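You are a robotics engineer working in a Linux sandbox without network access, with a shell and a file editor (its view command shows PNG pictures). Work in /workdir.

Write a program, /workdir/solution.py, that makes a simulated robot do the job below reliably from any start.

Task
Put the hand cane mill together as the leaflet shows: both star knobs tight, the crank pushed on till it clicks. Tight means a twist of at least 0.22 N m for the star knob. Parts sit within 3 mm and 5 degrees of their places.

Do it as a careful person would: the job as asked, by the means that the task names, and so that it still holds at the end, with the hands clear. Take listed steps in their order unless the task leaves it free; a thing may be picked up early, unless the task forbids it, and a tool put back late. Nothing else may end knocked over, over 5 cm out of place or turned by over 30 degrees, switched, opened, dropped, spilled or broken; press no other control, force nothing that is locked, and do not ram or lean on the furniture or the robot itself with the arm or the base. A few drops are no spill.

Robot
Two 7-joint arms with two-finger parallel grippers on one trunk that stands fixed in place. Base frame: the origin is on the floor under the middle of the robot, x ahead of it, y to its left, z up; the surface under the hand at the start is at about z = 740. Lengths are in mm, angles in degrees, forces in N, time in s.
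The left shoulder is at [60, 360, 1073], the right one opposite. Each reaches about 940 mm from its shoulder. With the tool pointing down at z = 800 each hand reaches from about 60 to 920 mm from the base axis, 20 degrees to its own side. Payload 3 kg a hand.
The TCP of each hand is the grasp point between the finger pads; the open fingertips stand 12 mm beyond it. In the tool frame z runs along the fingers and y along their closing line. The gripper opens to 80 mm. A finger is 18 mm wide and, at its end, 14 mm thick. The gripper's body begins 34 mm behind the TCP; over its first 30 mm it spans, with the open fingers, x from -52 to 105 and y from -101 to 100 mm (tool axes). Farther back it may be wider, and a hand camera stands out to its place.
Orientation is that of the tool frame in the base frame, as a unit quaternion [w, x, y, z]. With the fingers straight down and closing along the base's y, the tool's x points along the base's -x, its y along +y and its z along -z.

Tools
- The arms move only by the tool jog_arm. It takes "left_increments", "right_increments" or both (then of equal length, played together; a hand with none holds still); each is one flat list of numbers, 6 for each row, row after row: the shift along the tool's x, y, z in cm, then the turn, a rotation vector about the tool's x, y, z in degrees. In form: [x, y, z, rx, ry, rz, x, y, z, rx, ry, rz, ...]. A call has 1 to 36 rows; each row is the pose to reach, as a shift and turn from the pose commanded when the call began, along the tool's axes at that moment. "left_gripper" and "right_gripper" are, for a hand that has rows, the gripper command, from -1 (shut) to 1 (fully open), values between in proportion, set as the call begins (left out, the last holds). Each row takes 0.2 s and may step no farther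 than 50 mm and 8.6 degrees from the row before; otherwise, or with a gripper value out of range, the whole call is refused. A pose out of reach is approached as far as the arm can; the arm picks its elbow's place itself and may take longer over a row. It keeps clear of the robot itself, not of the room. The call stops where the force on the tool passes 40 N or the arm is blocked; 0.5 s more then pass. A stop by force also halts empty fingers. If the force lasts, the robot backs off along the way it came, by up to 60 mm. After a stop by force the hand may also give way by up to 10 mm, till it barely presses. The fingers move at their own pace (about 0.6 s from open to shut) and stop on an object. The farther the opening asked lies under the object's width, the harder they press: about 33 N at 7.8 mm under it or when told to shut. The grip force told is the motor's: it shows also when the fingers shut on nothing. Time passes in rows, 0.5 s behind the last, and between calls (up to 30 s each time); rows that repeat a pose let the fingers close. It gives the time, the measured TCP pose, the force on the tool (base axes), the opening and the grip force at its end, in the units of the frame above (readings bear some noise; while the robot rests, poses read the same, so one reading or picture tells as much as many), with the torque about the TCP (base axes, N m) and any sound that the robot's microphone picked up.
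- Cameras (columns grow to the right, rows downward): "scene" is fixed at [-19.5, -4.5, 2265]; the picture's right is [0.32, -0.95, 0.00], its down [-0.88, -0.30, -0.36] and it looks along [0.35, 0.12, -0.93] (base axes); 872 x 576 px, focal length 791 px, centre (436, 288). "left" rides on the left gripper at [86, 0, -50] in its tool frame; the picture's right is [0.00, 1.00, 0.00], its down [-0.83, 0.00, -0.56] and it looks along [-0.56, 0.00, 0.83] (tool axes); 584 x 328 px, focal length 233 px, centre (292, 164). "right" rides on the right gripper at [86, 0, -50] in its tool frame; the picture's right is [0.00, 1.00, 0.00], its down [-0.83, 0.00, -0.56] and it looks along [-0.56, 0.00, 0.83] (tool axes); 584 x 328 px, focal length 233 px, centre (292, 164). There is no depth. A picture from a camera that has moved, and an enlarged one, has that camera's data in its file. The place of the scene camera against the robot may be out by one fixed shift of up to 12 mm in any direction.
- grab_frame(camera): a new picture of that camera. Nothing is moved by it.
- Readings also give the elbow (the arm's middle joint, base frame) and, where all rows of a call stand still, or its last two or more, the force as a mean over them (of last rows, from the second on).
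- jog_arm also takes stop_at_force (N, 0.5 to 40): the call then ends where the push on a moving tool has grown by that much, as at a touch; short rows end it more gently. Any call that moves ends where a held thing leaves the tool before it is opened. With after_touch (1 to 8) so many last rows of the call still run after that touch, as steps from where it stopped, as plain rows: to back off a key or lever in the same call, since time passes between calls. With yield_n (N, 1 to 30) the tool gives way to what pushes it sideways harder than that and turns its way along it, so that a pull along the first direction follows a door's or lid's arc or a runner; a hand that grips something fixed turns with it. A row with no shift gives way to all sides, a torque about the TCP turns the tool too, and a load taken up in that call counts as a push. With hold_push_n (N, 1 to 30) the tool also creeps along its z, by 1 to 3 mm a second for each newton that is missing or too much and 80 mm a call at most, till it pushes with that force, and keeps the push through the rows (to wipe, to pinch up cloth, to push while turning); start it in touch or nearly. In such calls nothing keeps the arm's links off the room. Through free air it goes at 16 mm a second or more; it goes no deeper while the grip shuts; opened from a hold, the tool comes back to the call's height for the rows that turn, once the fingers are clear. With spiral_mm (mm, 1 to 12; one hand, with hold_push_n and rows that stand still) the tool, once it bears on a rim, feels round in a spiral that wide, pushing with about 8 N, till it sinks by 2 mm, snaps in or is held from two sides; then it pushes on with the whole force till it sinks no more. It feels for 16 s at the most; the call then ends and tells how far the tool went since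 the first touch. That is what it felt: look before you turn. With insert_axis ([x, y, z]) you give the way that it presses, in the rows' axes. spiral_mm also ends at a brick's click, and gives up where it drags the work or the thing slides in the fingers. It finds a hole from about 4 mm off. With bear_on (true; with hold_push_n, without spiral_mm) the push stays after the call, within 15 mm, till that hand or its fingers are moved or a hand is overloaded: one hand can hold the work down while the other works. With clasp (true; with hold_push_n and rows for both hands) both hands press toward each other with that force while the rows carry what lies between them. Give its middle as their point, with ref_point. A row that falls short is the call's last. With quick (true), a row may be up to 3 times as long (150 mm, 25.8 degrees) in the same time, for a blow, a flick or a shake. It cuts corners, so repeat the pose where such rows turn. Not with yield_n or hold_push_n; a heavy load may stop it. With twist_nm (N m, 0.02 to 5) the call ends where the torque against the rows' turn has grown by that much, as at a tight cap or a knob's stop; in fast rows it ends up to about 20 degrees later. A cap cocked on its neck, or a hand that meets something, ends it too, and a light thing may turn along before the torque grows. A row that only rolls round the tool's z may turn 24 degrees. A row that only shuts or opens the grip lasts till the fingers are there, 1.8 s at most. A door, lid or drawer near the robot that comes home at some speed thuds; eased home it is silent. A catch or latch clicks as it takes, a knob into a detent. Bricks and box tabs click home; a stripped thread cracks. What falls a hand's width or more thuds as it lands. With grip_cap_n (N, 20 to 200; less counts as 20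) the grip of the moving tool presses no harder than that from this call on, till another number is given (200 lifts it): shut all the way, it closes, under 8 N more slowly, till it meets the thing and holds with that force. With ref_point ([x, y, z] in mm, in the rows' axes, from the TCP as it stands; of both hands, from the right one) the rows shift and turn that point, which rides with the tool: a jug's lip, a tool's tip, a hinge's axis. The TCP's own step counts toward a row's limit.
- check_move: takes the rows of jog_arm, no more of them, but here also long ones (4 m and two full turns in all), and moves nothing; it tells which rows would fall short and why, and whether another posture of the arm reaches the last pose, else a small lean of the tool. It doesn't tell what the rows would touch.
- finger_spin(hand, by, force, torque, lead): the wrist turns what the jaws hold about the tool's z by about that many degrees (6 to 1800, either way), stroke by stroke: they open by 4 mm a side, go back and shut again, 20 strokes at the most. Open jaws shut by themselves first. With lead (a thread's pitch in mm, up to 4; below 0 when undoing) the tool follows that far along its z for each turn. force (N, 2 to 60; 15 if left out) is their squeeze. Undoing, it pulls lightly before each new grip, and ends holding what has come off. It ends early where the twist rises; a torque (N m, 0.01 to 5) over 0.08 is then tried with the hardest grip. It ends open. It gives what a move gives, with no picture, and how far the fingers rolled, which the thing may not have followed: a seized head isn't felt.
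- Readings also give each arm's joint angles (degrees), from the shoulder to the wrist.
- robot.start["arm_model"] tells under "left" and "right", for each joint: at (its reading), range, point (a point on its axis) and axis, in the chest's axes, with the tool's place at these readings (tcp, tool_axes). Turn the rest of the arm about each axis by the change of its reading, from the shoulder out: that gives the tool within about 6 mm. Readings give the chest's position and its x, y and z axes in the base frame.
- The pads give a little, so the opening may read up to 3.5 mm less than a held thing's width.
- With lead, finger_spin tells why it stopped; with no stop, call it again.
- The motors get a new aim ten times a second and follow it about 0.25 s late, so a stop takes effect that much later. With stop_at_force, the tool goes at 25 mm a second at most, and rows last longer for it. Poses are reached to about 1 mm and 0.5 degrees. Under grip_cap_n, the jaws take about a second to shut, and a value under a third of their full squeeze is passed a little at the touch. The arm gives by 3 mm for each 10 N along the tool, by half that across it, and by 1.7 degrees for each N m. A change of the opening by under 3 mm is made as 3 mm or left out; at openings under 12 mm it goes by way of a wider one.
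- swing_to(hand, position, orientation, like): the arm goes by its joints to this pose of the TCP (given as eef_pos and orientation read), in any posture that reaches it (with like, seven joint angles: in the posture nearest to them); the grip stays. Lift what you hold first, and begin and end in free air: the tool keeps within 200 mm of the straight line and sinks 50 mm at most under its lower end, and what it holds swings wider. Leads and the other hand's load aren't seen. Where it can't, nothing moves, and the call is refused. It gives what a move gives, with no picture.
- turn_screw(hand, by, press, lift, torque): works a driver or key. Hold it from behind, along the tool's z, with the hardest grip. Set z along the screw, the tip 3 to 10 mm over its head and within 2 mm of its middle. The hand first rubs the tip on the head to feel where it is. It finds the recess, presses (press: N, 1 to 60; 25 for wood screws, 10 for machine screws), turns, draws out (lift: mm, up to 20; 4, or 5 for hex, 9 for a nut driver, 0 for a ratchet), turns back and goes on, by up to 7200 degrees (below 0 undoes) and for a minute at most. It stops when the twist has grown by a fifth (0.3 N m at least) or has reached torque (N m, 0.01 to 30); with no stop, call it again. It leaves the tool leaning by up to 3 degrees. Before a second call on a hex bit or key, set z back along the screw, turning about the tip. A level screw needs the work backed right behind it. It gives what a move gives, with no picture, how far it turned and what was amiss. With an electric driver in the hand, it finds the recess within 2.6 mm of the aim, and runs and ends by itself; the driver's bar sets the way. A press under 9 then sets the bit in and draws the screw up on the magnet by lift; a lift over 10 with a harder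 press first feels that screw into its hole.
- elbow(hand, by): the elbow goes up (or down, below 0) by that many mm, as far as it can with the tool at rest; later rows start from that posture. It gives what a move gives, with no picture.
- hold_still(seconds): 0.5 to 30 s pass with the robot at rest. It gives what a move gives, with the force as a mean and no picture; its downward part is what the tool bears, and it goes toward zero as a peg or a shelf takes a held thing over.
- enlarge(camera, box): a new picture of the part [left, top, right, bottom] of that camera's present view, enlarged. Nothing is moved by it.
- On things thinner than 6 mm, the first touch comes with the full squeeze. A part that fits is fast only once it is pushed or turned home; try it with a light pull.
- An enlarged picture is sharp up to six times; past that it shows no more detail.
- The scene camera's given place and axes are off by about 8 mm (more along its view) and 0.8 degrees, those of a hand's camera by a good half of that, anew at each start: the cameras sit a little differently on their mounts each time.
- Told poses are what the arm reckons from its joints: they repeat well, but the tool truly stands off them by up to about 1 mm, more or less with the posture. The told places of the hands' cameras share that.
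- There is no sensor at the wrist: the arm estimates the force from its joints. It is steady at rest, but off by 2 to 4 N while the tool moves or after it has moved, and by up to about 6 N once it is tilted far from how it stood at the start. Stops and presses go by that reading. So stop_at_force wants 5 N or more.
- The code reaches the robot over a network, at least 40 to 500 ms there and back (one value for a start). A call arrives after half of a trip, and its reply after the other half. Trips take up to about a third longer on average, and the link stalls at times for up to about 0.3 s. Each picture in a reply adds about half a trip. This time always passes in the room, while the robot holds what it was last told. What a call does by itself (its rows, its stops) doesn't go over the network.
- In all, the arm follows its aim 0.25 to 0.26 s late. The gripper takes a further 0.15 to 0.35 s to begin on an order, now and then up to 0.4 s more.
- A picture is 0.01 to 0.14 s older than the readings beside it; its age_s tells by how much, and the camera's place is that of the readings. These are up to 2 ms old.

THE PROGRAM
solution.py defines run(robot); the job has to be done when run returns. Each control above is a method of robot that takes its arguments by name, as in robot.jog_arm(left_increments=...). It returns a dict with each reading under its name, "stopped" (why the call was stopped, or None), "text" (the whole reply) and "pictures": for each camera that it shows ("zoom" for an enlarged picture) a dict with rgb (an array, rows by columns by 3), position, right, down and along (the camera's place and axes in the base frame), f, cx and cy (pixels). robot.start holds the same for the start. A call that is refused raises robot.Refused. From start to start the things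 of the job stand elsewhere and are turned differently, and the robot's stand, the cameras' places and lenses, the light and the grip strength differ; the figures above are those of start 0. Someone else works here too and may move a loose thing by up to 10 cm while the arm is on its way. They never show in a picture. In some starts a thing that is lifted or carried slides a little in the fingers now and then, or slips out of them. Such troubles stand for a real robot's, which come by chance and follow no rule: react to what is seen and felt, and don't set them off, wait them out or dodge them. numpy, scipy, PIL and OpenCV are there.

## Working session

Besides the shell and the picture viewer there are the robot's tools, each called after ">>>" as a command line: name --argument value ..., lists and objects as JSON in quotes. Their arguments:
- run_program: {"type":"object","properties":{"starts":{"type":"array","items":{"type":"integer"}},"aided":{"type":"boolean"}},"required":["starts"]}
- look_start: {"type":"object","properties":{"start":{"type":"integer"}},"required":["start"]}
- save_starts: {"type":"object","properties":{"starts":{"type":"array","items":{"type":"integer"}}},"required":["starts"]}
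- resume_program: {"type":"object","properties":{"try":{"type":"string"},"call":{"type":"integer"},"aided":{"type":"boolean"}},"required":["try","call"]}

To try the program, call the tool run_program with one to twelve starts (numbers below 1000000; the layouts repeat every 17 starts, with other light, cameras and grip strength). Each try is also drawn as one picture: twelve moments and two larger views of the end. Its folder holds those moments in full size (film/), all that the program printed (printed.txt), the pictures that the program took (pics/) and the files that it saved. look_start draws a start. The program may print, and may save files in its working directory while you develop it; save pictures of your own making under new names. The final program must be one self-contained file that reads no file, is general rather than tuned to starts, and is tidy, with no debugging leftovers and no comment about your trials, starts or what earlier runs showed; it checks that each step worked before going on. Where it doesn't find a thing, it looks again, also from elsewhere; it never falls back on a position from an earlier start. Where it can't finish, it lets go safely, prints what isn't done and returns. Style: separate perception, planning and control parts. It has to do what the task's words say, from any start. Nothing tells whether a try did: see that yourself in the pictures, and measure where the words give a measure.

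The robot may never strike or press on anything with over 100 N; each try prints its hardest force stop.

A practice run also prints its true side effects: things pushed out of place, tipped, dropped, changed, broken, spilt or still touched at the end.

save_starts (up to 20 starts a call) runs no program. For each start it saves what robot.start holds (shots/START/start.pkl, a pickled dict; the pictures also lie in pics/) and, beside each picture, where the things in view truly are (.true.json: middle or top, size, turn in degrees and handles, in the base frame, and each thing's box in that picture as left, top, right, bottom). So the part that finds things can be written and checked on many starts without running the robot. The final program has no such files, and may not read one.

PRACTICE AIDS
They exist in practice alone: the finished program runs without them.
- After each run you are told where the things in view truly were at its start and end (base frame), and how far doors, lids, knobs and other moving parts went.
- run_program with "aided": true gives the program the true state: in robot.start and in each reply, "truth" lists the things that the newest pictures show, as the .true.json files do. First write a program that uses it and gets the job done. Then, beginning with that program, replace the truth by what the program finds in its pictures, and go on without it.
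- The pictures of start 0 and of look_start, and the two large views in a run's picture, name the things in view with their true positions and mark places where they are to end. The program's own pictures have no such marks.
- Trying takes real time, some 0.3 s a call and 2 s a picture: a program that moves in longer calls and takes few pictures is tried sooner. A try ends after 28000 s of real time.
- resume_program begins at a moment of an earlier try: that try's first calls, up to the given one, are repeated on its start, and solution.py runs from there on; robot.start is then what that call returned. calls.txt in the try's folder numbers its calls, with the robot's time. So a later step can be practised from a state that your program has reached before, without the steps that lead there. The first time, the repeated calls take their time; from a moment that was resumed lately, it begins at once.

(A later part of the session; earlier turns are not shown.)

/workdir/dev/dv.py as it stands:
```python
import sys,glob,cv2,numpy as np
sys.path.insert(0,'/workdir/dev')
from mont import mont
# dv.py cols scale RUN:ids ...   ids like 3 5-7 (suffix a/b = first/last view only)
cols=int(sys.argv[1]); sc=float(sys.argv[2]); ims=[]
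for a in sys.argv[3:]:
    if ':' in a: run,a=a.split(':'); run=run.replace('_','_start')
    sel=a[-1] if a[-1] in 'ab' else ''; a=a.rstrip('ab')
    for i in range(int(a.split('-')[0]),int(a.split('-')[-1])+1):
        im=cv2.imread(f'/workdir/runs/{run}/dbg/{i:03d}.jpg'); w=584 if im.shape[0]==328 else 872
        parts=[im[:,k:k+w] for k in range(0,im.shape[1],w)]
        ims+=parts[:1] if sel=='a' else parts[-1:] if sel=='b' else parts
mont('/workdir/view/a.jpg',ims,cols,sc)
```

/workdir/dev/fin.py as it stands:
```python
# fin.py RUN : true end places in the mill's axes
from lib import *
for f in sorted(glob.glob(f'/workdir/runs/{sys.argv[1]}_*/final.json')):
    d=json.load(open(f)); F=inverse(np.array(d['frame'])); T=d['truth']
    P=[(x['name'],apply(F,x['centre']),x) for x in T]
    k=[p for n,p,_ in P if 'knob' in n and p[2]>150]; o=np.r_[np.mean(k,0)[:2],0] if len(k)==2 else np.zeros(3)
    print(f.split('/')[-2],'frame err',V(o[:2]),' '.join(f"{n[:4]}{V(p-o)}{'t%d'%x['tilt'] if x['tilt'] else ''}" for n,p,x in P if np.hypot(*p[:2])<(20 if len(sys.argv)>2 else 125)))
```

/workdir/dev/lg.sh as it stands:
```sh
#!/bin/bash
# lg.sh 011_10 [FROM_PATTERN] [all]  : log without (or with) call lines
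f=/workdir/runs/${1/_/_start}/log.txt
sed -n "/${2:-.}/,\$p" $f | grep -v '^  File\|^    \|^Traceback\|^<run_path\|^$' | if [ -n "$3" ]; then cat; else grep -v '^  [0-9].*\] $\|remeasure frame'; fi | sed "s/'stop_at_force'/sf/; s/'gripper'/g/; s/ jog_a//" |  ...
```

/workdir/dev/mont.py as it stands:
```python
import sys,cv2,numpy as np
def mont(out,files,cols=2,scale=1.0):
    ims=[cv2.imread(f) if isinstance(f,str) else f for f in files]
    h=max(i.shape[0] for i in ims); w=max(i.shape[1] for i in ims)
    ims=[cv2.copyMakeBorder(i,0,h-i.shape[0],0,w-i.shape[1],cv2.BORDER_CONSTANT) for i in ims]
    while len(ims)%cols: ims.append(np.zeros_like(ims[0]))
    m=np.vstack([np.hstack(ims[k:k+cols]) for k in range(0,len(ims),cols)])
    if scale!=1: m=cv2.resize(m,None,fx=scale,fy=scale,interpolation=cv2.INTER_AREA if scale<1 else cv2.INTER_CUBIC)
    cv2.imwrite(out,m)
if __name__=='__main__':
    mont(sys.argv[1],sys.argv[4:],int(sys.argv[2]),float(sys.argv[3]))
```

>>> run_program --starts '[32,23,7,4,3,26,33,19,28,15]' --aided true

```text
start 32: the program ran to its end; ended at 182 s after 110 calls; force stops 0; side effects: none; picture: runs/039_start32/film.png
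truly, at the start (base frame, mm): juice pan middle [463.0, 275.0, 752.0], turned 17.0 degrees; pulp sieve middle [478.0, 526.0, 750.0], turned -120.0 degrees; low bearing block middle [718.0, 139.0, 749.0], turned 67.0 degrees; tall bearing block middle [675.0, 36.0, 764.0], turned -3.0 degrees; pinned bearing block middle [865.0, 225.0, 755.0], turned 16.0 degrees; rubber buffer middle [507.0, -330.0, 748.0], turned -33.0 degrees; low bearing block middle [725.0, -47.0, 749.0], turned 37.0 degrees; tall bearing block middle [586.0, -8.0, 764.0], turned 124.0 degrees; pinned bearing block middle [500.0, 48.0, 755.0], turned -91.0 degrees; rubber buffer middle [825.0, -124.0, 748.0], turned 73.0 degrees; short roller middle [716.0, 403.0, 776.0], turned -1.0 degrees; long roller middle [799.0, 389.0, 776.0], turned -1.0 degrees; bridge plate middle [777.0, 80.0, 759.0], turned -96.0 degrees; gear cover middle [838.0, 571.0, 811.0], turned -144.0 degrees; star knob middle [405.0, 124.0, 754.0], turned 3.0 degrees; star knob middle [705.0, -106.0, 754.0], turned -10.0 degrees
truly, at the end (base frame, mm): juice pan middle [622.0, 154.0, 762.0], turned -95.0 degrees; pulp sieve middle [623.0, 154.0, 772.0], turned -95.0 degrees; low bearing block middle [718.0, 139.0, 749.0], turned 67.0 degrees; tall bearing block middle [675.0, 36.0, 764.0], turned -3.0 degrees; pinned bearing block middle [865.0, 225.0, 755.0], turned 16.0 degrees; rubber buffer middle [507.0, -330.0, 748.0], turned -33.0 degrees; low bearing block middle [725.0, -47.0, 749.0], turned 37.0 degrees; tall bearing block middle [586.0, -8.0, 764.0], turned 124.0 degrees; pinned bearing block middle [500.0, 48.0, 755.0], turned -91.0 degrees; rubber buffer middle [825.0, -124.0, 748.0], turned 73.0 degrees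; short roller middle [716.0, 403.0, 776.0], turned -1.0 degrees; long roller middle [799.0, 389.0, 776.0], turned -1.0 degrees; bridge plate middle [777.0, 80.0, 759.0], turned -96.0 degrees; gear cover middle [838.0, 571.0, 811.0], turned -144.0 degrees; star knob middle [405.0, 124.0, 754.0], turned 3.0 degrees; star knob middle [705.0, -106.0, 754.0], turned -10.0 degrees
Not fitted: low bearing block, low bearing block, short roller, tall bearing block, tall bearing block, long roller, pinned bearing block, pinned bearing block, rubber buffer, rubber buffer, bridge plate, star knob, star knob, gear cover, crank.
EXC SystemExit('stop')
filled 2 cpu 18 wall 170 rss 207

start 23: the program ran to its end; ended at 228 s after 140 calls; force stops 0; side effects: none; picture: runs/039_start23/film.png
truly, at the start (base frame, mm): juice pan middle [428.0, 331.0, 752.0], turned -37.0 degrees; pulp sieve middle [447.0, 506.0, 750.0], turned 90.0 degrees; low bearing block middle [827.0, -97.0, 749.0], turned 106.0 degrees; tall bearing block middle [427.0, -37.0, 764.0], turned -62.0 degrees; pinned bearing block middle [768.0, 117.0, 755.0], turned -87.0 degrees; rubber buffer middle [556.0, -152.0, 748.0], turned -41.0 degrees; low bearing block middle [570.0, -97.0, 749.0], turned 168.0 degrees; tall bearing block middle [630.0, -334.0, 764.0], turned -154.0 degrees; pinned bearing block middle [437.0, -228.0, 755.0], turned 79.0 degrees; rubber buffer middle [565.0, -383.0, 748.0], turned -62.0 degrees; short roller middle [661.0, 290.0, 776.0], turned -9.0 degrees; long roller middle [741.0, 263.0, 776.0], turned -9.0 degrees; bridge plate middle [758.0, 4.0, 759.0], turned -85.0 degrees; gear cover middle [717.0, 554.0, 811.0], turned 118.0 degrees;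 star knob middle [692.0, -75.0, 754.0], turned -152.0 degrees; star knob middle [674.0, -186.0, 754.0], turned 6.0 degrees
truly, at the end (base frame, mm): juice pan middle [593.0, 49.0, 762.0], turned -86.0 degrees; pulp sieve middle [593.0, 50.0, 772.0], turned 95.0 degrees; low bearing block middle [827.0, -97.0, 749.0], turned 106.0 degrees; tall bearing block middle [427.0, -37.0, 764.0], turned -62.0 degrees; pinned bearing block middle [768.0, 117.0, 755.0], turned -87.0 degrees; rubber buffer middle [556.0, -152.0, 748.0], turned -41.0 degrees; tall bearing block middle [630.0, -334.0, 764.0], turned -154.0 degrees; pinned bearing block middle [437.0, -228.0, 755.0], turned 79.0 degrees; bridge plate middle [758.0, 4.0, 759.0], turned -85.0 degrees; gear cover middle [717.0, 554.0, 811.0], turned 118.0 degrees; star knob middle [692.0, -75.0, 754.0], turned -152.0 degrees; star knob middle [674.0, -186.0, 754.0], turned 6.0 degrees; crank middle [791.0, -262.0, 753.0], turned -33.0 degrees
Not fitted: low bearing block, low bearing block, short roller, tall bearing block, tall bearing block, long roller, pinned bearing block, pinned bearing block, rubber buffer, rubber buffer, bridge plate, star knob, star knob, gear cover, crank.
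EXC SystemExit('stop')
filled 2 cpu 17 wall 199 rss 165

start 7: the program ran to its end; ended at 263 s after 166 calls; force stops 0; side effects: none; picture: runs/039_start7/film.png
truly, at the start (base frame, mm): juice pan middle [439.0, 226.0, 752.0], turned 17.0 degrees; pulp sieve middle [685.0, 520.0, 750.0], turned -71.0 degrees; low bearing block middle [505.0, -106.0, 749.0], turned 118.0 degrees; tall bearing block middle [634.0, -236.0, 764.0], turned 61.0 degrees; pinned bearing block middle [535.0, -452.0, 755.0], turned -138.0 degrees; rubber buffer middle [803.0, -204.0, 748.0], turned 17.0 degrees; low bearing block middle [773.0, -128.0, 749.0], turned -68.0 degrees; tall bearing block middle [625.0, -120.0, 764.0], turned -142.0 degrees; pinned bearing block middle [800.0, 49.0, 755.0], turned 168.0 degrees; rubber buffer middle [498.0, -183.0, 748.0], turned -122.0 degrees; short roller middle [639.0, 290.0, 776.0], turned 6.0 degrees; long roller middle [724.0, 285.0, 776.0], turned 6.0 degrees; bridge plate middle [739.0, -3.0, 759.0], turned -88.0 degrees; gear cover middle [697.0, 119.0, 811.0], turned -14.0 degrees; star knob middle [664.0, -53.0, 754.0], turned -121.0 degrees; star knob middle [487.0, -307.0, 754.0], turned 146.0 degrees
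truly, at the end (base frame, mm): juice pan middle [577.0, 51.0, 762.0], turned 92.0 degrees; pulp sieve middle [577.0, 52.0, 772.0], turned -88.0 degrees; low bearing block middle [505.0, -106.0, 749.0], turned 118.0 degrees; tall bearing block middle [634.0, -236.0, 764.0], turned 61.0 degrees; pinned bearing block middle [535.0, -452.0, 755.0], turned -138.0 degrees; rubber buffer middle [803.0, -204.0, 748.0], turned 17.0 degrees; low bearing block middle [773.0, -128.0, 749.0], turned -68.0 degrees; tall bearing block middle [625.0, -120.0, 764.0], turned -142.0 degrees; pinned bearing block middle [800.0, 49.0, 755.0], turned 168.0 degrees; rubber buffer middle [498.0, -183.0, 748.0], turned -122.0 degrees; short roller middle [639.0, 290.0, 776.0], turned 6.0 degrees; long roller middle [724.0, 285.0, 776.0], turned 6.0 degrees; bridge plate middle [739.0, -3.0, 759.0], turned -88.0 degrees; gear cover middle [697.0, 119.0, 811.0], turned -14.0 degrees; star knob middle [664.0, -53.0, 754.0], turned -121.0 degrees; star knob middle [487.0, -307.0, 754.0], turned 146.0 degrees
Not fitted: low bearing block, low bearing block, short roller, tall bearing block, tall bearing block, long roller, pinned bearing block, pinned bearing block, rubber buffer, rubber buffer, bridge plate, star knob, star knob, gear cover, crank.
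EXC SystemExit('stop')
filled 2 cpu 27 wall 238 rss 208

start 4: the program ran to its end; ended at 300 s after 193 calls; force stops 0; side effects: none; picture: runs/039_start4/film.png
truly, at the start (base frame, mm): juice pan middle [398.0, 294.0, 752.0], turned -125.0 degrees; pulp sieve middle [399.0, 507.0, 750.0], turned -83.0 degrees; low bearing block middle [710.0, 1.0, 749.0], turned 170.0 degrees; tall bearing block middle [592.0, -77.0, 764.0], turned -3.0 degrees; pinned bearing block middle [300.0, 170.0, 755.0], turned 109.0 degrees; rubber buffer middle [505.0, 43.0, 748.0], turned -41.0 degrees; low bearing block middle [429.0, 181.0, 749.0], turned -27.0 degrees; tall bearing block middle [577.0, 44.0, 764.0], turned 86.0 degrees; pinned bearing block middle [597.0, -10.0, 755.0], turned 147.0 degrees; rubber buffer middle [789.0, -161.0, 748.0], turned 115.0 degrees; short roller middle [654.0, 399.0, 776.0], turned -1.0 degrees; long roller middle [737.0, 384.0, 776.0], turned -1.0 degrees; bridge plate middle [682.0, 184.0, 759.0], turned -76.0 degrees; gear cover middle [684.0, 585.0, 811.0], turned -40.0 degrees; star knob middle [488.0, -35.0, 754.0], turned 118.0 degrees; star knob middle [480.0, -192.0, 754.0], turned -105.0 degrees
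truly, at the end (base frame, mm): juice pan middle [533.0, 164.0, 762.0], turned -91.0 degrees; pulp sieve middle [533.0, 164.0, 772.0], turned 89.0 degrees; low bearing block middle [710.0, 1.0, 749.0], turned 170.0 degrees; tall bearing block middle [592.0, -77.0, 764.0], turned -3.0 degrees; pinned bearing block middle [300.0, 170.0, 755.0], turned 109.0 degrees; rubber buffer middle [505.0, 43.0, 748.0], turned -41.0 degrees; low bearing block middle [429.0, 181.0, 749.0], turned -27.0 degrees; tall bearing block middle [577.0, 44.0, 764.0], turned 86.0 degrees; pinned bearing block middle [597.0, -10.0, 755.0], turned 147.0 degrees; rubber buffer middle [789.0, -161.0, 748.0], turned 115.0 degrees; short roller middle [654.0, 399.0, 776.0], turned -1.0 degrees; long roller middle [737.0, 384.0, 776.0], turned -1.0 degrees; bridge plate middle [682.0, 184.0, 759.0], turned -76.0 degrees; gear cover middle [684.0, 585.0, 811.0], turned -40.0 degrees; star knob middle [488.0, -35.0, 754.0], turned 118.0 degrees; star knob middle [480.0, -192.0, 754.0], turned -105.0 degrees
Not fitted: low bearing block, low bearing block, short roller, tall bearing block, tall bearing block, long roller, pinned bearing block, pinned bearing block, rubber buffer, rubber buffer, bridge plate, star knob, star knob, gear cover, crank.
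EXC SystemExit('stop')
filled 2 cpu 32 wall 267 rss 230

start 3: the program ran to its end; ended at 176 s after 117 calls; force stops 0; side effects: none; picture: runs/039_start3/film.png
truly, at the start (base frame, mm): juice pan middle [408.0, 289.0, 752.0], turned 3.0 degrees; pulp sieve middle [606.0, 702.0, 750.0], turned -82.0 degrees; low bearing block middle [453.0, -258.0, 749.0], turned 125.0 degrees; tall bearing block middle [732.0, -252.0, 764.0], turned 23.0 degrees; pinned bearing block middle [561.0, 38.0, 755.0], turned -115.0 degrees; rubber buffer middle [581.0, -163.0, 748.0], turned 174.0 degrees; low bearing block middle [351.0, 24.0, 749.0], turned -108.0 degrees; tall bearing block middle [520.0, -68.0, 764.0], turned -108.0 degrees; pinned bearing block middle [458.0, 160.0, 755.0], turned 131.0 degrees; rubber buffer middle [802.0, 2.0, 748.0], turned -73.0 degrees; short roller middle [611.0, 478.0, 776.0], turned -28.0 degrees; long roller middle [679.0, 428.0, 776.0], turned -28.0 degrees; bridge plate middle [703.0, 83.0, 759.0], turned -75.0 degrees; gear cover middle [833.0, 609.0, 811.0], turned 28.0 degrees; star knob middle [622.0, 98.0, 754.0], turned -5.0 degrees; star knob middle [424.0, -144.0, 754.0], turned 83.0 degrees
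truly, at the end (base frame, mm): juice pan middle [586.0, 231.0, 762.0], turned -91.0 degrees; pulp sieve middle [586.0, 232.0, 772.0], turned -91.0 degrees; low bearing block middle [453.0, -258.0, 749.0], turned 125.0 degrees; tall bearing block middle [732.0, -252.0, 764.0], turned 23.0 degrees; pinned bearing block middle [561.0, 38.0, 755.0], turned -115.0 degrees; rubber buffer middle [581.0, -163.0, 748.0], turned 174.0 degrees; low bearing block middle [351.0, 24.0, 749.0], turned -108.0 degrees; tall bearing block middle [520.0, -68.0, 764.0], turned -108.0 degrees; pinned bearing block middle [458.0, 160.0, 755.0], turned 131.0 degrees; rubber buffer middle [802.0, 2.0, 748.0], turned -73.0 degrees; short roller middle [611.0, 478.0, 776.0], turned -28.0 degrees; long roller middle [679.0, 428.0, 776.0], turned -28.0 degrees; bridge plate middle [703.0, 83.0, 759.0], turned -75.0 degrees; gear cover middle [833.0, 609.0, 811.0], turned 28.0 degrees; star knob middle [622.0, 98.0, 754.0], turned -5.0 degrees; star knob middle [424.0, -144.0, 754.0], turned 83.0 degrees
Not fitted: low bearing block, low bearing block, short roller, tall bearing block, tall bearing block, long roller, pinned bearing block, pinned bearing block, rubber buffer, rubber buffer, bridge plate, star knob, star knob, gear cover, crank.
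EXC SystemExit('stop')
filled 2 cpu 19 wall 176 rss 207

start 26: the program ran to its end; ended at 193 s after 117 calls; force stops 0; side effects: none; picture: runs/039_start26/film.png
truly, at the start (base frame, mm): juice pan middle [546.0, 269.0, 752.0], turned -69.0 degrees; pulp sieve middle [474.0, 387.0, 750.0], turned -85.0 degrees; low bearing block middle [485.0, 59.0, 749.0], turned 5.0 degrees; tall bearing block middle [507.0, -277.0, 764.0], turned -44.0 degrees; pinned bearing block middle [671.0, -439.0, 755.0], turned 43.0 degrees; rubber buffer middle [493.0, 2.0, 748.0], turned 26.0 degrees; low bearing block middle [490.0, -92.0, 749.0], turned 122.0 degrees; tall bearing block middle [740.0, -181.0, 764.0], turned -143.0 degrees; pinned bearing block middle [891.0, -158.0, 755.0], turned -176.0 degrees; rubber buffer middle [628.0, -374.0, 748.0], turned 65.0 degrees; short roller middle [701.0, 362.0, 776.0], turned -12.0 degrees; long roller middle [780.0, 331.0, 776.0], turned -12.0 degrees; bridge plate middle [770.0, 140.0, 759.0], turned -102.0 degrees; gear cover middle [456.0, 508.0, 811.0], turned -103.0 degrees; star knob middle [729.0, 1.0, 754.0], turned 120.0 degrees; star knob middle [666.0, -112.0, 754.0], turned 4.0 degrees
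truly, at the end (base frame, mm): juice pan middle [607.0, 74.0, 762.0], turned -88.0 degrees; pulp sieve middle [608.0, 74.0, 772.0], turned 91.0 degrees; low bearing block middle [485.0, 59.0, 749.0], turned 5.0 degrees; tall bearing block middle [507.0, -277.0, 764.0], turned -44.0 degrees; pinned bearing block middle [671.0, -439.0, 755.0], turned 43.0 degrees; rubber buffer middle [493.0, 2.0, 748.0], turned 26.0 degrees; low bearing block middle [490.0, -92.0, 749.0], turned 122.0 degrees; tall bearing block middle [740.0, -181.0, 764.0], turned -143.0 degrees; pinned bearing block middle [891.0, -158.0, 755.0], turned -176.0 degrees; rubber buffer middle [628.0, -374.0, 748.0], turned 65.0 degrees; short roller middle [701.0, 362.0, 776.0], turned -12.0 degrees; long roller middle [780.0, 331.0, 776.0], turned -12.0 degrees; bridge plate middle [770.0, 140.0, 759.0], turned -102.0 degrees; gear cover middle [456.0, 508.0, 811.0], turned -103.0 degrees; star knob middle [729.0, 1.0, 754.0], turned 120.0 degrees; star knob middle [666.0, -112.0, 754.0], turned 4.0 degrees
Not fitted: low bearing block, low bearing block, short roller, tall bearing block, tall bearing block, long roller, pinned bearing block, pinned bearing block, rubber buffer, rubber buffer, bridge plate, star knob, star knob, gear cover, crank.
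EXC SystemExit('stop')
filled 2 cpu 18 wall 178 rss 210

start 33: the program ran to its end; ended at 16826 s after 7165 calls; force stops 0; side effects: none; picture: runs/039_start33/film.png
truly, at the start (base frame, mm): juice pan middle [466.0, 344.0, 752.0], turned 78.0 degrees; pulp sieve middle [484.0, 510.0, 750.0], turned -76.0 degrees; low bearing block middle [681.0, 25.0, 749.0], turned -70.0 degrees; tall bearing block middle [822.0, -72.0, 764.0], turned 76.0 degrees; pinned bearing block middle [435.0, 164.0, 755.0], turned 168.0 degrees; rubber buffer middle [456.0, -301.0, 748.0], turned 136.0 degrees; low bearing block middle [708.0, -79.0, 749.0], turned 96.0 degrees; tall bearing block middle [598.0, -22.0, 764.0], turned 126.0 degrees; pinned bearing block middle [721.0, -175.0, 755.0], turned -91.0 degrees; rubber buffer middle [653.0, -272.0, 748.0], turned 159.0 degrees; short roller middle [612.0, 475.0, 776.0], turned 15.0 degrees; long roller middle [697.0, 485.0, 776.0], turned 15.0 degrees; bridge plate middle [715.0, 196.0, 759.0], turned -66.0 degrees; gear cover middle [704.0, 684.0, 811.0], turned 67.0 degrees; star knob middle [595.0, -359.0, 754.0], turned 80.0 degrees; star knob middle [393.0, -5.0, 754.0], turned -143.0 degrees
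truly, at the end (base frame, mm): juice pan middle [592.0, 193.0, 799.0], turned -177.0 degrees; pulp sieve middle [484.0, 510.0, 750.0], turned -76.0 degrees; low bearing block middle [681.0, 25.0, 749.0], turned -70.0 degrees; tall bearing block middle [822.0, -72.0, 764.0], turned 76.0 degrees; pinned bearing block middle [435.0, 164.0, 755.0], turned 168.0 degrees; rubber buffer middle [456.0, -301.0, 748.0], turned 136.0 degrees; low bearing block middle [708.0, -79.0, 749.0], turned 96.0 degrees; tall bearing block middle [598.0, -22.0, 764.0], turned 126.0 degrees; pinned bearing block middle [721.0, -175.0, 755.0], turned -91.0 degrees; rubber buffer middle [653.0, -272.0, 748.0], turned 159.0 degrees; short roller middle [612.0, 475.0, 776.0], turned 15.0 degrees; long roller middle [697.0, 485.0, 776.0], turned 15.0 degrees; bridge plate middle [715.0, 196.0, 759.0], turned -66.0 degrees; gear cover middle [704.0, 684.0, 811.0], turned 67.0 degrees; star knob middle [595.0, -359.0, 754.0], turned 80.0 degrees; star knob middle [393.0, -5.0, 754.0], turned -143.0 degrees
Stopped: no juice pan is to be seen.
Not fitted: juice pan, pulp sieve, low bearing block, low bearing block, short roller, tall bearing block, tall bearing block, long roller, pinned bearing block, pinned bearing block, rubber buffer, rubber buffer, bridge plate, star knob, star knob, gear cover, crank.
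filled 0 cpu 5336 wall 14266 rss 232

start 19: the program ran to its end; ended at 257 s after 142 calls; force stops 0; side effects: none; picture: runs/039_start19/film.png
truly, at the start (base frame, mm): juice pan middle [449.0, 291.0, 752.0], turned -43.0 degrees; pulp sieve middle [651.0, 596.0, 750.0], turned -52.0 degrees; low bearing block middle [603.0, -355.0, 749.0], turned 16.0 degrees; tall bearing block middle [651.0, -267.0, 764.0], turned 83.0 degrees; pinned bearing block middle [822.0, -10.0, 755.0], turned -27.0 degrees; rubber buffer middle [659.0, -16.0, 748.0], turned -142.0 degrees; low bearing block middle [650.0, 30.0, 749.0], turned -103.0 degrees; tall bearing block middle [898.0, -185.0, 764.0], turned 166.0 degrees; pinned bearing block middle [498.0, -24.0, 755.0], turned -165.0 degrees; rubber buffer middle [730.0, -140.0, 748.0], turned 179.0 degrees; short roller middle [726.0, 360.0, 776.0], turned 4.0 degrees; long roller middle [811.0, 354.0, 776.0], turned 4.0 degrees; bridge plate middle [796.0, 120.0, 759.0], turned -70.0 degrees; gear cover middle [861.0, 562.0, 811.0], turned -56.0 degrees; star knob middle [690.0, -78.0, 754.0], turned -124.0 degrees; star knob middle [385.0, -149.0, 754.0], turned 118.0 degrees
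truly, at the end (base frame, mm): juice pan middle [613.0, 170.0, 762.0], turned -93.0 degrees; pulp sieve middle [614.0, 169.0, 772.0], turned -93.0 degrees; low bearing block middle [603.0, -355.0, 749.0], turned 16.0 degrees; tall bearing block middle [651.0, -267.0, 764.0], turned 83.0 degrees; pinned bearing block middle [822.0, -10.0, 755.0], turned -27.0 degrees; rubber buffer middle [659.0, -16.0, 748.0], turned -142.0 degrees; low bearing block middle [650.0, 30.0, 749.0], turned -103.0 degrees; tall bearing block middle [898.0, -185.0, 764.0], turned 166.0 degrees; pinned bearing block middle [498.0, -24.0, 755.0], turned -165.0 degrees; rubber buffer middle [730.0, -140.0, 748.0], turned 179.0 degrees; short roller middle [726.0, 360.0, 776.0], turned 4.0 degrees; long roller middle [811.0, 354.0, 776.0], turned 4.0 degrees; bridge plate middle [796.0, 120.0, 759.0], turned -70.0 degrees; gear cover middle [861.0, 562.0, 811.0], turned -56.0 degrees; star knob middle [690.0, -78.0, 754.0], turned -124.0 degrees; star knob middle [385.0, -149.0, 754.0], turned 118.0 degrees
Not fitted: low bearing block, low bearing block, short roller, tall bearing block, tall bearing block, long roller, pinned bearing block, pinned bearing block, rubber buffer, rubber buffer, bridge plate, star knob, star knob, gear cover, crank.
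EXC SystemExit('stop')
filled 2 cpu 18 wall 204 rss 164

start 28: the program ran to its end; ended at 191 s after 119 calls; force stops 0; side effects: none; picture: runs/039_start28/film.png
truly, at the start (base frame, mm): juice pan middle [398.0, 272.0, 752.0], turned -67.0 degrees; pulp sieve middle [524.0, 490.0, 750.0], turned 11.0 degrees; low bearing block middle [656.0, -175.0, 749.0], turned 47.0 degrees; tall bearing block middle [543.0, -222.0, 764.0], turned 18.0 degrees; pinned bearing block middle [360.0, -144.0, 755.0], turned 116.0 degrees; rubber buffer middle [805.0, -303.0, 748.0], turned -51.0 degrees; low bearing block middle [443.0, -180.0, 749.0], turned 35.0 degrees; tall bearing block middle [551.0, -134.0, 764.0], turned 140.0 degrees; pinned bearing block middle [639.0, -277.0, 755.0], turned -28.0 degrees; rubber buffer middle [395.0, -295.0, 748.0], turned -148.0 degrees; short roller middle [652.0, 422.0, 776.0], turned -6.0 degrees; long roller middle [734.0, 400.0, 776.0], turned -6.0 degrees; bridge plate middle [709.0, 27.0, 759.0], turned -56.0 degrees; gear cover middle [635.0, 685.0, 811.0], turned 179.0 degrees; star knob middle [604.0, 9.0, 754.0], turned -177.0 degrees; star knob middle [528.0, -322.0, 754.0], turned 68.0 degrees
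truly, at the end (base frame, mm): juice pan middle [564.0, 145.0, 762.0], turned -93.0 degrees; pulp sieve middle [565.0, 145.0, 772.0], turned -92.0 degrees; low bearing block middle [656.0, -175.0, 749.0], turned 47.0 degrees; tall bearing block middle [543.0, -222.0, 764.0], turned 18.0 degrees; pinned bearing block middle [360.0, -144.0, 755.0], turned 116.0 degrees; rubber buffer middle [805.0, -303.0, 748.0], turned -51.0 degrees; low bearing block middle [443.0, -180.0, 749.0], turned 35.0 degrees; tall bearing block middle [551.0, -134.0, 764.0], turned 140.0 degrees; pinned bearing block middle [639.0, -277.0, 755.0], turned -28.0 degrees; rubber buffer middle [395.0, -295.0, 748.0], turned -148.0 degrees; short roller middle [652.0, 422.0, 776.0], turned -6.0 degrees; long roller middle [734.0, 400.0, 776.0], turned -6.0 degrees; bridge plate middle [709.0, 27.0, 759.0], turned -56.0 degrees; gear cover middle [635.0, 685.0, 811.0], turned 179.0 degrees; star knob middle [604.0, 9.0, 754.0], turned -177.0 degrees; star knob middle [528.0, -322.0, 754.0], turned 68.0 degrees
Not fitted: low bearing block, low bearing block, short roller, tall bearing block, tall bearing block, long roller, pinned bearing block, pinned bearing block, rubber buffer, rubber buffer, bridge plate, star knob, star knob, gear cover, crank.
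EXC SystemExit('stop')
filled 2 cpu 19 wall 178 rss 205

start 15: the program ran to its end; ended at 240 s after 137 calls; force stops 0; side effects: none; picture: runs/039_start15/film.png
truly, at the start (base frame, mm): juice pan middle [463.0, 275.0, 752.0], turned 17.0 degrees; pulp sieve middle [478.0, 526.0, 750.0], turned -120.0 degrees; low bearing block middle [718.0, 139.0, 749.0], turned 67.0 degrees; tall bearing block middle [675.0, 36.0, 764.0], turned -3.0 degrees; pinned bearing block middle [865.0, 225.0, 755.0], turned 16.0 degrees; rubber buffer middle [507.0, -330.0, 748.0], turned -33.0 degrees; low bearing block middle [725.0, -47.0, 749.0], turned 37.0 degrees; tall bearing block middle [586.0, -8.0, 764.0], turned 124.0 degrees; pinned bearing block middle [500.0, 48.0, 755.0], turned -91.0 degrees; rubber buffer middle [825.0, -124.0, 748.0], turned 73.0 degrees; short roller middle [716.0, 403.0, 776.0], turned -1.0 degrees; long roller middle [799.0, 389.0, 776.0], turned -1.0 degrees; bridge plate middle [777.0, 80.0, 759.0], turned -96.0 degrees; gear cover middle [838.0, 571.0, 811.0], turned -144.0 degrees; star knob middle [405.0, 124.0, 754.0], turned 3.0 degrees; star knob middle [705.0, -106.0, 754.0], turned -10.0 degrees
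truly, at the end (base frame, mm): juice pan middle [622.0, 154.0, 762.0], turned -96.0 degrees; pulp sieve middle [623.0, 154.0, 772.0], turned -96.0 degrees; low bearing block middle [718.0, 139.0, 749.0], turned 67.0 degrees; tall bearing block middle [675.0, 36.0, 764.0], turned -3.0 degrees; pinned bearing block middle [865.0, 225.0, 755.0], turned 16.0 degrees; rubber buffer middle [507.0, -330.0, 748.0], turned -33.0 degrees; low bearing block middle [725.0, -47.0, 749.0], turned 37.0 degrees; tall bearing block middle [586.0, -8.0, 764.0], turned 124.0 degrees; pinned bearing block middle [500.0, 48.0, 755.0], turned -91.0 degrees; rubber buffer middle [825.0, -124.0, 748.0], turned 73.0 degrees; short roller middle [716.0, 403.0, 776.0], turned -1.0 degrees; long roller middle [799.0, 389.0, 776.0], turned -1.0 degrees; bridge plate middle [777.0, 80.0, 759.0], turned -96.0 degrees; gear cover middle [838.0, 571.0, 811.0], turned -144.0 degrees; star knob middle [405.0, 124.0, 754.0], turned 3.0 degrees; star knob middle [705.0, -106.0, 754.0], turned -10.0 degrees
Not fitted: low bearing block, low bearing block, short roller, tall bearing block, tall bearing block, long roller, pinned bearing block, pinned bearing block, rubber buffer, rubber buffer, bridge plate, star knob, star knob, gear cover, crank.
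EXC SystemExit('stop')
filled 2 cpu 29 wall 218 rss 206
```

```bash
cd /workdir; dev/py dev/fin.py 039 x; sed -n '/STEP 0/,$p' runs/039_start33/log.txt | head -90 | sed -E "s/ q \[[^]]*\]//; s/'stop_at_force'/sf/; s/ M \[[^]]*\]//; s/, 'insert_axis': \[[^]]*\]//" | cut -c1-200;  W=150 dev/lg.sh 039_33 | sed -n 20,60p
```

```text
039_start15 frame err [0.0 0.0] juic[-1.7 -0.4 22.4] pulp[-0.7 -0.3 32.4]
039_start19 frame err [0.0 0.0] juic[-1.0 0.7 22.8] pulp[0.0 -0.2 32.8]
039_start23 frame err [0.0 0.0] juic[0.0 -1.4 22.4] pulp[0.1 -0.4 32.4]
039_start26 frame err [0.0 0.0] juic[-0.6 -0.2 22.3] pulp[0.4 -0.2 32.3]
039_start28 frame err [0.0 0.0] juic[-0.2 -0.0 22.7] pulp[0.7 0.0 32.7]
039_start3 frame err [0.0 0.0] juic[0.8 -2.5 23.3] pulp[0.8 -1.5 33.3]
039_start32 frame err [0.0 0.0] juic[-1.1 -0.8 22.5] pulp[-0.1 -0.7 32.5]
039_start33 frame err [0.0 0.0] 
039_start4 frame err [0.0 0.0] juic[-0.1 0.8 22.6] pulp[-0.1 0.8 32.6]
039_start7 frame err [0.0 0.0] juic[0.0 -0.3 22.2] pulp[0.1 0.7 32.2]
==== STEP 0 juice pan call 57 t 57.6
PLAN juice pan left seat from [465 345] to [552 169 750] cost 2+0 w 2.5 lean 0
  59 86s l swing n0  [517.2 333.2 1080.3] F [1 0 -0] w 15.9 
  60 89s l jog_a n11 {'gripper': -0.6} [516.1 334.5 831.1] F [0 -1 2] w 15.9 
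inspect juice   0.57 [0.7 1.9 -0.0 0.0 0.0 0.8] truth-est [-0.4 -0.2 0.3] tilt 0 <4>
  63 94s l jog_a n15 {sf: 8.0} [520.1 333.3 766.1] F [1 -0 0] w 15.9 
  64 95s l jog_a n1 {'grip_cap_n': 200, 'gripper': -1.0} [520.1 333.4 766.1] F [1 0 0] w 2.4 
  65 97s l jog_a n5  [519.5 333.6 830.7] F [1 0 -2] w 2.4 
  66 100s l jog_a n14  [605.0 171.3 971.5] F [0 0 0] w 0.0 ## {'stopped': 'stopped in row 14 (left hand): the held thing left the tool', 'heard': 'thud'}
!! SETBACK the juice pan slipped out of the fingers
  67 103s l jog_a n8  [588.8 177.2 1080.5] F [0 -1 0] w 0.0 
  68 106s l swing n0  [99.1 689.2 1133.2] F [1 0 0] w 0.0 
  93 124s r jog_a n1 {'gripper': 1.0} [99.7 -690.2 1132.7] F [-1 0 -0] w 79.9 
  94 129s r swing n0  [480.1 -60.2 1341.3] F [-0 -4 -1] w 79.9 
refresh right gone long roller [697 486 776] 0.44 up [0.0 0.0 1.0] truth-est [-0.4 -1.0 0.2] tilt 90
refresh right new juice pan [572 -164 752] 0.37 up [0.0 0.0 -1.0] truth-est [19.9 357.4 47.3] tilt 92
  116 151s r jog_a n21 {'gripper': 1.0} [577.6 -176.2 862.4] F [-0 -0 0] w 79.9 
  119 157s r jog_a n24 {'gripper': 1.0} [569.6 -156.8 861.7] F [-0 -1 -0] w 79.9 
  120 159s r jog_a n4 {'gripper': 1.0} [568.7 -155.3 861.5] F [-0 -1 0] w 79.9 
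  121 160s r elbow n0 {'by': 300} [568.6 -155.3 861.5] F [-1 -1 -0] w 79.9 
  124 164s r jog_a n16 {'gripper': 1.0} [562.5 -167.5 861.7] F [1 1 0] w 79.9 
identify juice  [571 -165 757] False <5>
  127 179s r jog_a n11  [562.5 -167.6 1080.2] F [-1 -1 -1] w 79.9 
  128 183s r swing n0  [100.2 -690.0 1132.6] F [-1 -1 0] w 79.9 
  129 185s l jog_a n1 {'gripper': 1.0} [100.2 689.9 1133.1] F [1 1 -0] w 79.7 
  130 189s l swing n0  [482.1 299.2 1342.5] F [0 -0 -1] w 79.7 
refresh left new long roller [701 488 763] 0.37 up [-0.0 0.0 1.0] truth-est [-4.3 -2.8 13.2] tilt 90
  146 205s l jog_a n18 {'gripper': 1.0} [540.5 247.5 994.5] F [0 -0 -1] w 79.7 
  147 206s l elbow n0 {'by': 300} [540.4 247.5 994.6] F [0 -0 -1] w 79.7 
  150 210s l jog_a n16 {'gripper': 1.0} [470.4 154.5 994.8] F [1 0 1] w 79.7 
  151 211s l elbow n0 {'by': 300} [470.5 154.5 994.7] F [1 0 1] w 79.7 
  154 218s l jog_a n24 {'gripper': 1.0} [619.0 174.7 995.1] F [0 -1 -0] w 79.7 
  155 219s l jog_a n4 {'gripper': 1.0} [632.2 179.0 994.4] F [0 -1 -0] w 79.7 
  156 221s l elbow n0 {'by': 300} [632.3 178.8 994.9] F [1 -1 -0] w 79.7 
leads juice  ['[970 -321 760]', '[333 -360 796]', '[353 -312 814]'] <6>
  159 224s l jog_a n7  [593.0 191.3 1079.1] F [1 -2 -1] w 79.7 
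  160 228s l swing n0  [99.9 690.5 1133.2] F [1 1 -1] w 79.7 
  161 232s r swing n0  [618.0 -305.8 1079.6] F [-1 -0 1] w 79.9 
  162 235s r jog_a n13 {'gripper': 1.0} [893.7 -280.4 918.3] F [-1 -1 0] w 79.9 
  165 240s r jog_a n17 {'gripper': 1.0} [855.6 -326.5 899.0] F [-1 -1 -1] w 79.9 
  168 246s r jog_a n21 {'gripper': 1.0} [919.9 -364.3 929.0] F [-2 -1 0] w 79.9 
  169 247s r elbow n0 {'by': 300} [920.3 -364.3 928.8] F [-2 -1 -0] w 79.9 
identify juice  [970 -321 760] False <7>
  172 266s r jog_a n25 {'gripper': 1.0} [452.7 -268.9 1008.0] F [1 0 1] w 79.9 
  173 268s r jog_a n8 {'gripper': 1.0} [332.5 -278.8 1030.1] F [-1 -0 -1] w 79.9 
  176 274s r jog_a n24 {'gripper': 1.0} [371.2 -395.1 1030.7] F [-0 0 0] w 79.9 
  177 277s r jog_a n8 {'gripper': 1.0} [372.6 -431.9 1030.3] F [0 -0 1] w 79.9 
  178 278s r elbow n0 {'by': 300} [372.8 -431.6 1030.3] F [-1 -1 1] w 79.9 
identify juice  [333 -360 796] False <8>
  181 294s r jog_a n24 {'gripper': 1.0} [304.9 -255.6 1047.3] F [0 -2 1] w 79.9 
  182 296s r jog_a n3 {'gripper': 1.0} [299.7 -248.8 1048.6] F [0 -1 -1] w 79.9 
  183 297s r elbow n0 {'by': 300} [299.9 -249.0 1048.3] F [1 -1 0] w 79.9 
  186 303s r jog_a n21 {'gripper': 1.0} [322.4 -389.1 1049.6] F [-0 0 0] w 79.9 
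  187 305s r elbow n0 {'by': 300} [322.4 -388.9 1049.5] F [-0 -1 1] w 79.9 
  190 309s r jog_a n17 {'gripper': 1.0} [394.2 -329.5 987.8] F [0 -0 1] w 79.9 
  191 310s r elbow n0 {'by': 300} [394.3 -328.6 988.1] F [0 -0 0] w 79.9 
identify juice  [353 -312 814] False <9>
  194 327s r jog_a n7  [393.6 -329.1 1079.6] F [-1 -0 0] w 79.9 
  195 331s r swing n0  [100.0 -690.1 1132.8] F [0 -0 0] w 79.9 
  196 335s l swing n0  [447.7 194.5 1079.8] F [0 -0 -0] w 79.7 
  197 337s l jog_a n9 {'gripper': 1.0} [446.8 195.8 935.0] F [1 0 -0] w 79.7 
  200 343s l jog_a n21 {'gripper': 1.0} [441.4 143.8 874.8] F [1 -0 1] w 79.7 
  203 349s l jog_a n26 {'gripper': 1.0} [455.0 147.9 934.6] F [0 0 0] w 79.7 
  204 352s l jog_a n9 {'gripper': 1.0} [458.5 149.9 873.8] F [1 -0 0] w 79.7 
leads juice  ['[787 286 748]', '[844 45 748]'] <10>
  207 359s l jog_a n26 {'gripper': 1.0} [688.9 218.1 963.8] F [-0 -0 0] w 79.7 
  208 362s l jog_a n13 {'gripper': 1.0} [780.0 277.8 863.3] F [0 1 -0] w 79.7 
  209 364s l elbow n0 {'by': 300} [780.2 277.8 863.1] F [1 -0 -0] w 79.7 
  212 368s l jog_a n16 {'gripper': 1.0} [777.3 292.2 863.0] F [1 -0 -0] w 79.7 
  215 373s l jog_a n17 {'gripper': 1.0} [791.9 293.1 862.8] F [0 -0 -1] w 79.7 
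identify juice  [787 286 748] False <11>
  218 390s l jog_a n12  [616.9 310.5 1078.5] F [1 -0 0] w 79.7 
  219 393s l swing n0  [99.9 690.1 1132.8] F [1 -1 1] w 79.7 
  220 397s r swing n0  [554.1 -96.0 1079.8] F [1 -1 0] w 79.9 
  221 401s r jog_a n15 {'gripper': 1.0} [797.5 31.4 853.3] F [-0 -1 1] w 79.9 
  224 406s r jog_a n19 {'gripper': 1.0} [794.4 18.9 847.6] F [-3 -1 0] w 79.9 
  227 411s r jog_a n18 {'gripper': 1.0} [806.4 14.0 852.7] F [-1 -1 0] w 79.9 
  228 413s r elbow n0 {'by': 300} [807.2 14.6 852.3] F [-2 -1 -0] w 79.9 
identify juice  [844 45 748] False <12>
  231 430s r jog_a n15  [559.8 -108.6 1078.2] F [1 -1 -0] w 79.9 
  232 434s r swing n0  [99.7 -689.8 1132.7] F [1 -2 1] w 79.9 
  233 438s l swing n0  [590.8 181.4 1079.8] F [0 -0 0] w 79.7 
  234 440s l jog_a n11 {'gripper': 1.0} [716.9 140.2 875.1] F [0 -1 -0] w 79.7 
  237 447s l jog_a n25 {'gripper': 1.0} [717.0 159.9 875.2] F [0 -1 -0] w 79.7 
  238 448s l elbow n0 {'by': 300} [716.4 159.4 874.7] F [1 -0 -0] w 79.7 
  241 453s l jog_a n17 {'gripper': 1.0} [729.0 151.3 874.7] F [-0 -0 -0] w 79.7 
  242 454s l elbow n0 {'by': 300} [729.0 150.9 875.0] F [-0 -0 -0] w 79.7 
leads juice  ['[902 132 748]', '[787 199 850]', '[893 431 748]'] <13>
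  245 461s l jog_a n25 {'gripper': 1.0} [792.9 121.1 900.0] F [0 -1 -1] w 79.7 
  246 464s l jog_a n12 {'gripper': 1.0} [819.1 104.1 907.2] F [0 -0 -2] w 79.7 
identify juice  [844 45 748] False <12>
leads juice  ['[902 132 748]', '[787 199 850]', '[893 431 748]'] <13>
identify juice  [902 132 748] False <14>
identify juice  [787 199 850] False <15>
identify juice  [893 431 748] True pulp s 0.50 [893 409 750] up [0.00 -0.00 1.00] truth-est [-408.5 101.5 -0.4] tilt 0 <16>
!! SETBACK no juice pan is to be seen
refresh right gone long roller [701 488 763] 0.37 up [-0.0 0.0 1.0] truth-est [-4.3 -2.8 13.2] tilt 90
refresh left new long roller [700 487 763] 0.38 up [-0.0 0.0 1.0] truth-est [-3.2 -2.2 13.2] tilt 90
leads juice  ['[488 508 748]', '[950 -302 772]', '[353 -331 808]'] <17>
identify juice  [488 508 748] True pulp s 0.53 [483 510 750] up [-0.00 0.00 1.00] truth-est [0.8 -0.1 -0.3] tilt 0 <18>
!! SETBACK no juice pan is to be seen
refresh right gone long roller [700 487 763] 0.38 up [-0.0 0.0 1.0] truth-est [-3.2 -2.2 13.2] tilt 90
refresh left new long roller [701 488 763] 0.43 up [-0.0 0.0 1.0] truth-est [-4.1 -3.0 13.2] tilt 90
leads juice  ['[960 -312 766]', '[333 -360 796]', '[353 -312 814]'] <19>
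identify juice  [960 -312 766] False <20>
identify juice  [333 -360 796] False <21>
identify juice  [353 -312 814] False <22>
leads juice  ['[787 277 748]', '[844 36 748]', '[459 142 886]'] <23>
identify juice  [787 277 748] False <24>
identify juice  [844 36 748] False <25>
identify juice  [459 142 886] False <26>
leads juice  ['[902 132 748]', '[787 199 850]', '[893 431 748]'] <27>
identify juice  [902 132 748] False <28>
identify juice  [787 199 850] False <29>
identify juice  [893 431 748] True pulp s 0.54 [893 408 750] up [-0.00 -0.00 1.00] truth-est [-408.7 101.6 -0.4] tilt 0 <30>
!! SETBACK no juice pan is to be seen
leads juice  ['[488 508 748]', '[950 -292 778]', '[333 -360 796]'] <31>
identify juice  [488 508 748] True pulp s 0.53 [483 510 750] up [-0.00 0.00 1.00] truth-est [0.7 -0.2 -0.3] tilt 0 <32>
!! SETBACK no juice pan is to be seen
leads juice  ['[960 -331 748]', '[324 -370 790]', '[652 171 748]'] <33>
identify juice  [960 -331 748] False <34>
identify juice  [324 -370 790] True juice  0.37 [299 -373 786] up [0.60 0.04 -0.80] truth-est [293.4 565.8 12.9] tilt 92 <35>
!! SETBACK the juice pan lies where no hand can get at it
refresh right gone long roller [701 488 763] 0.43 up [-0.0 0.0 1.0] truth-est [-4.1 -3.0 13.2] tilt 90
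refresh left new long roller [701 488 763] 0.37 up [-0.0 0.0 1.0] truth-est [-4.3 -2.8 13.2] tilt 90
leads juice  ['[574 -167 760]'] <36>
identify juice  [574 -167 760] False <37>
leads juice  ['[574 -157 748]'] <38>
identify juice  [574 -157 748] False <39>
leads juice  ['[401 -263 862]', '[275 26 784]', '[584 -167 748]'] <40>
identify juice  [401 -263 862] False <41>
```

```bash
cd /workdir; dev/py dev/dv.py 3 0.75 039_33:6 039_33:10 039_33:16
```

```text
(no output)
```

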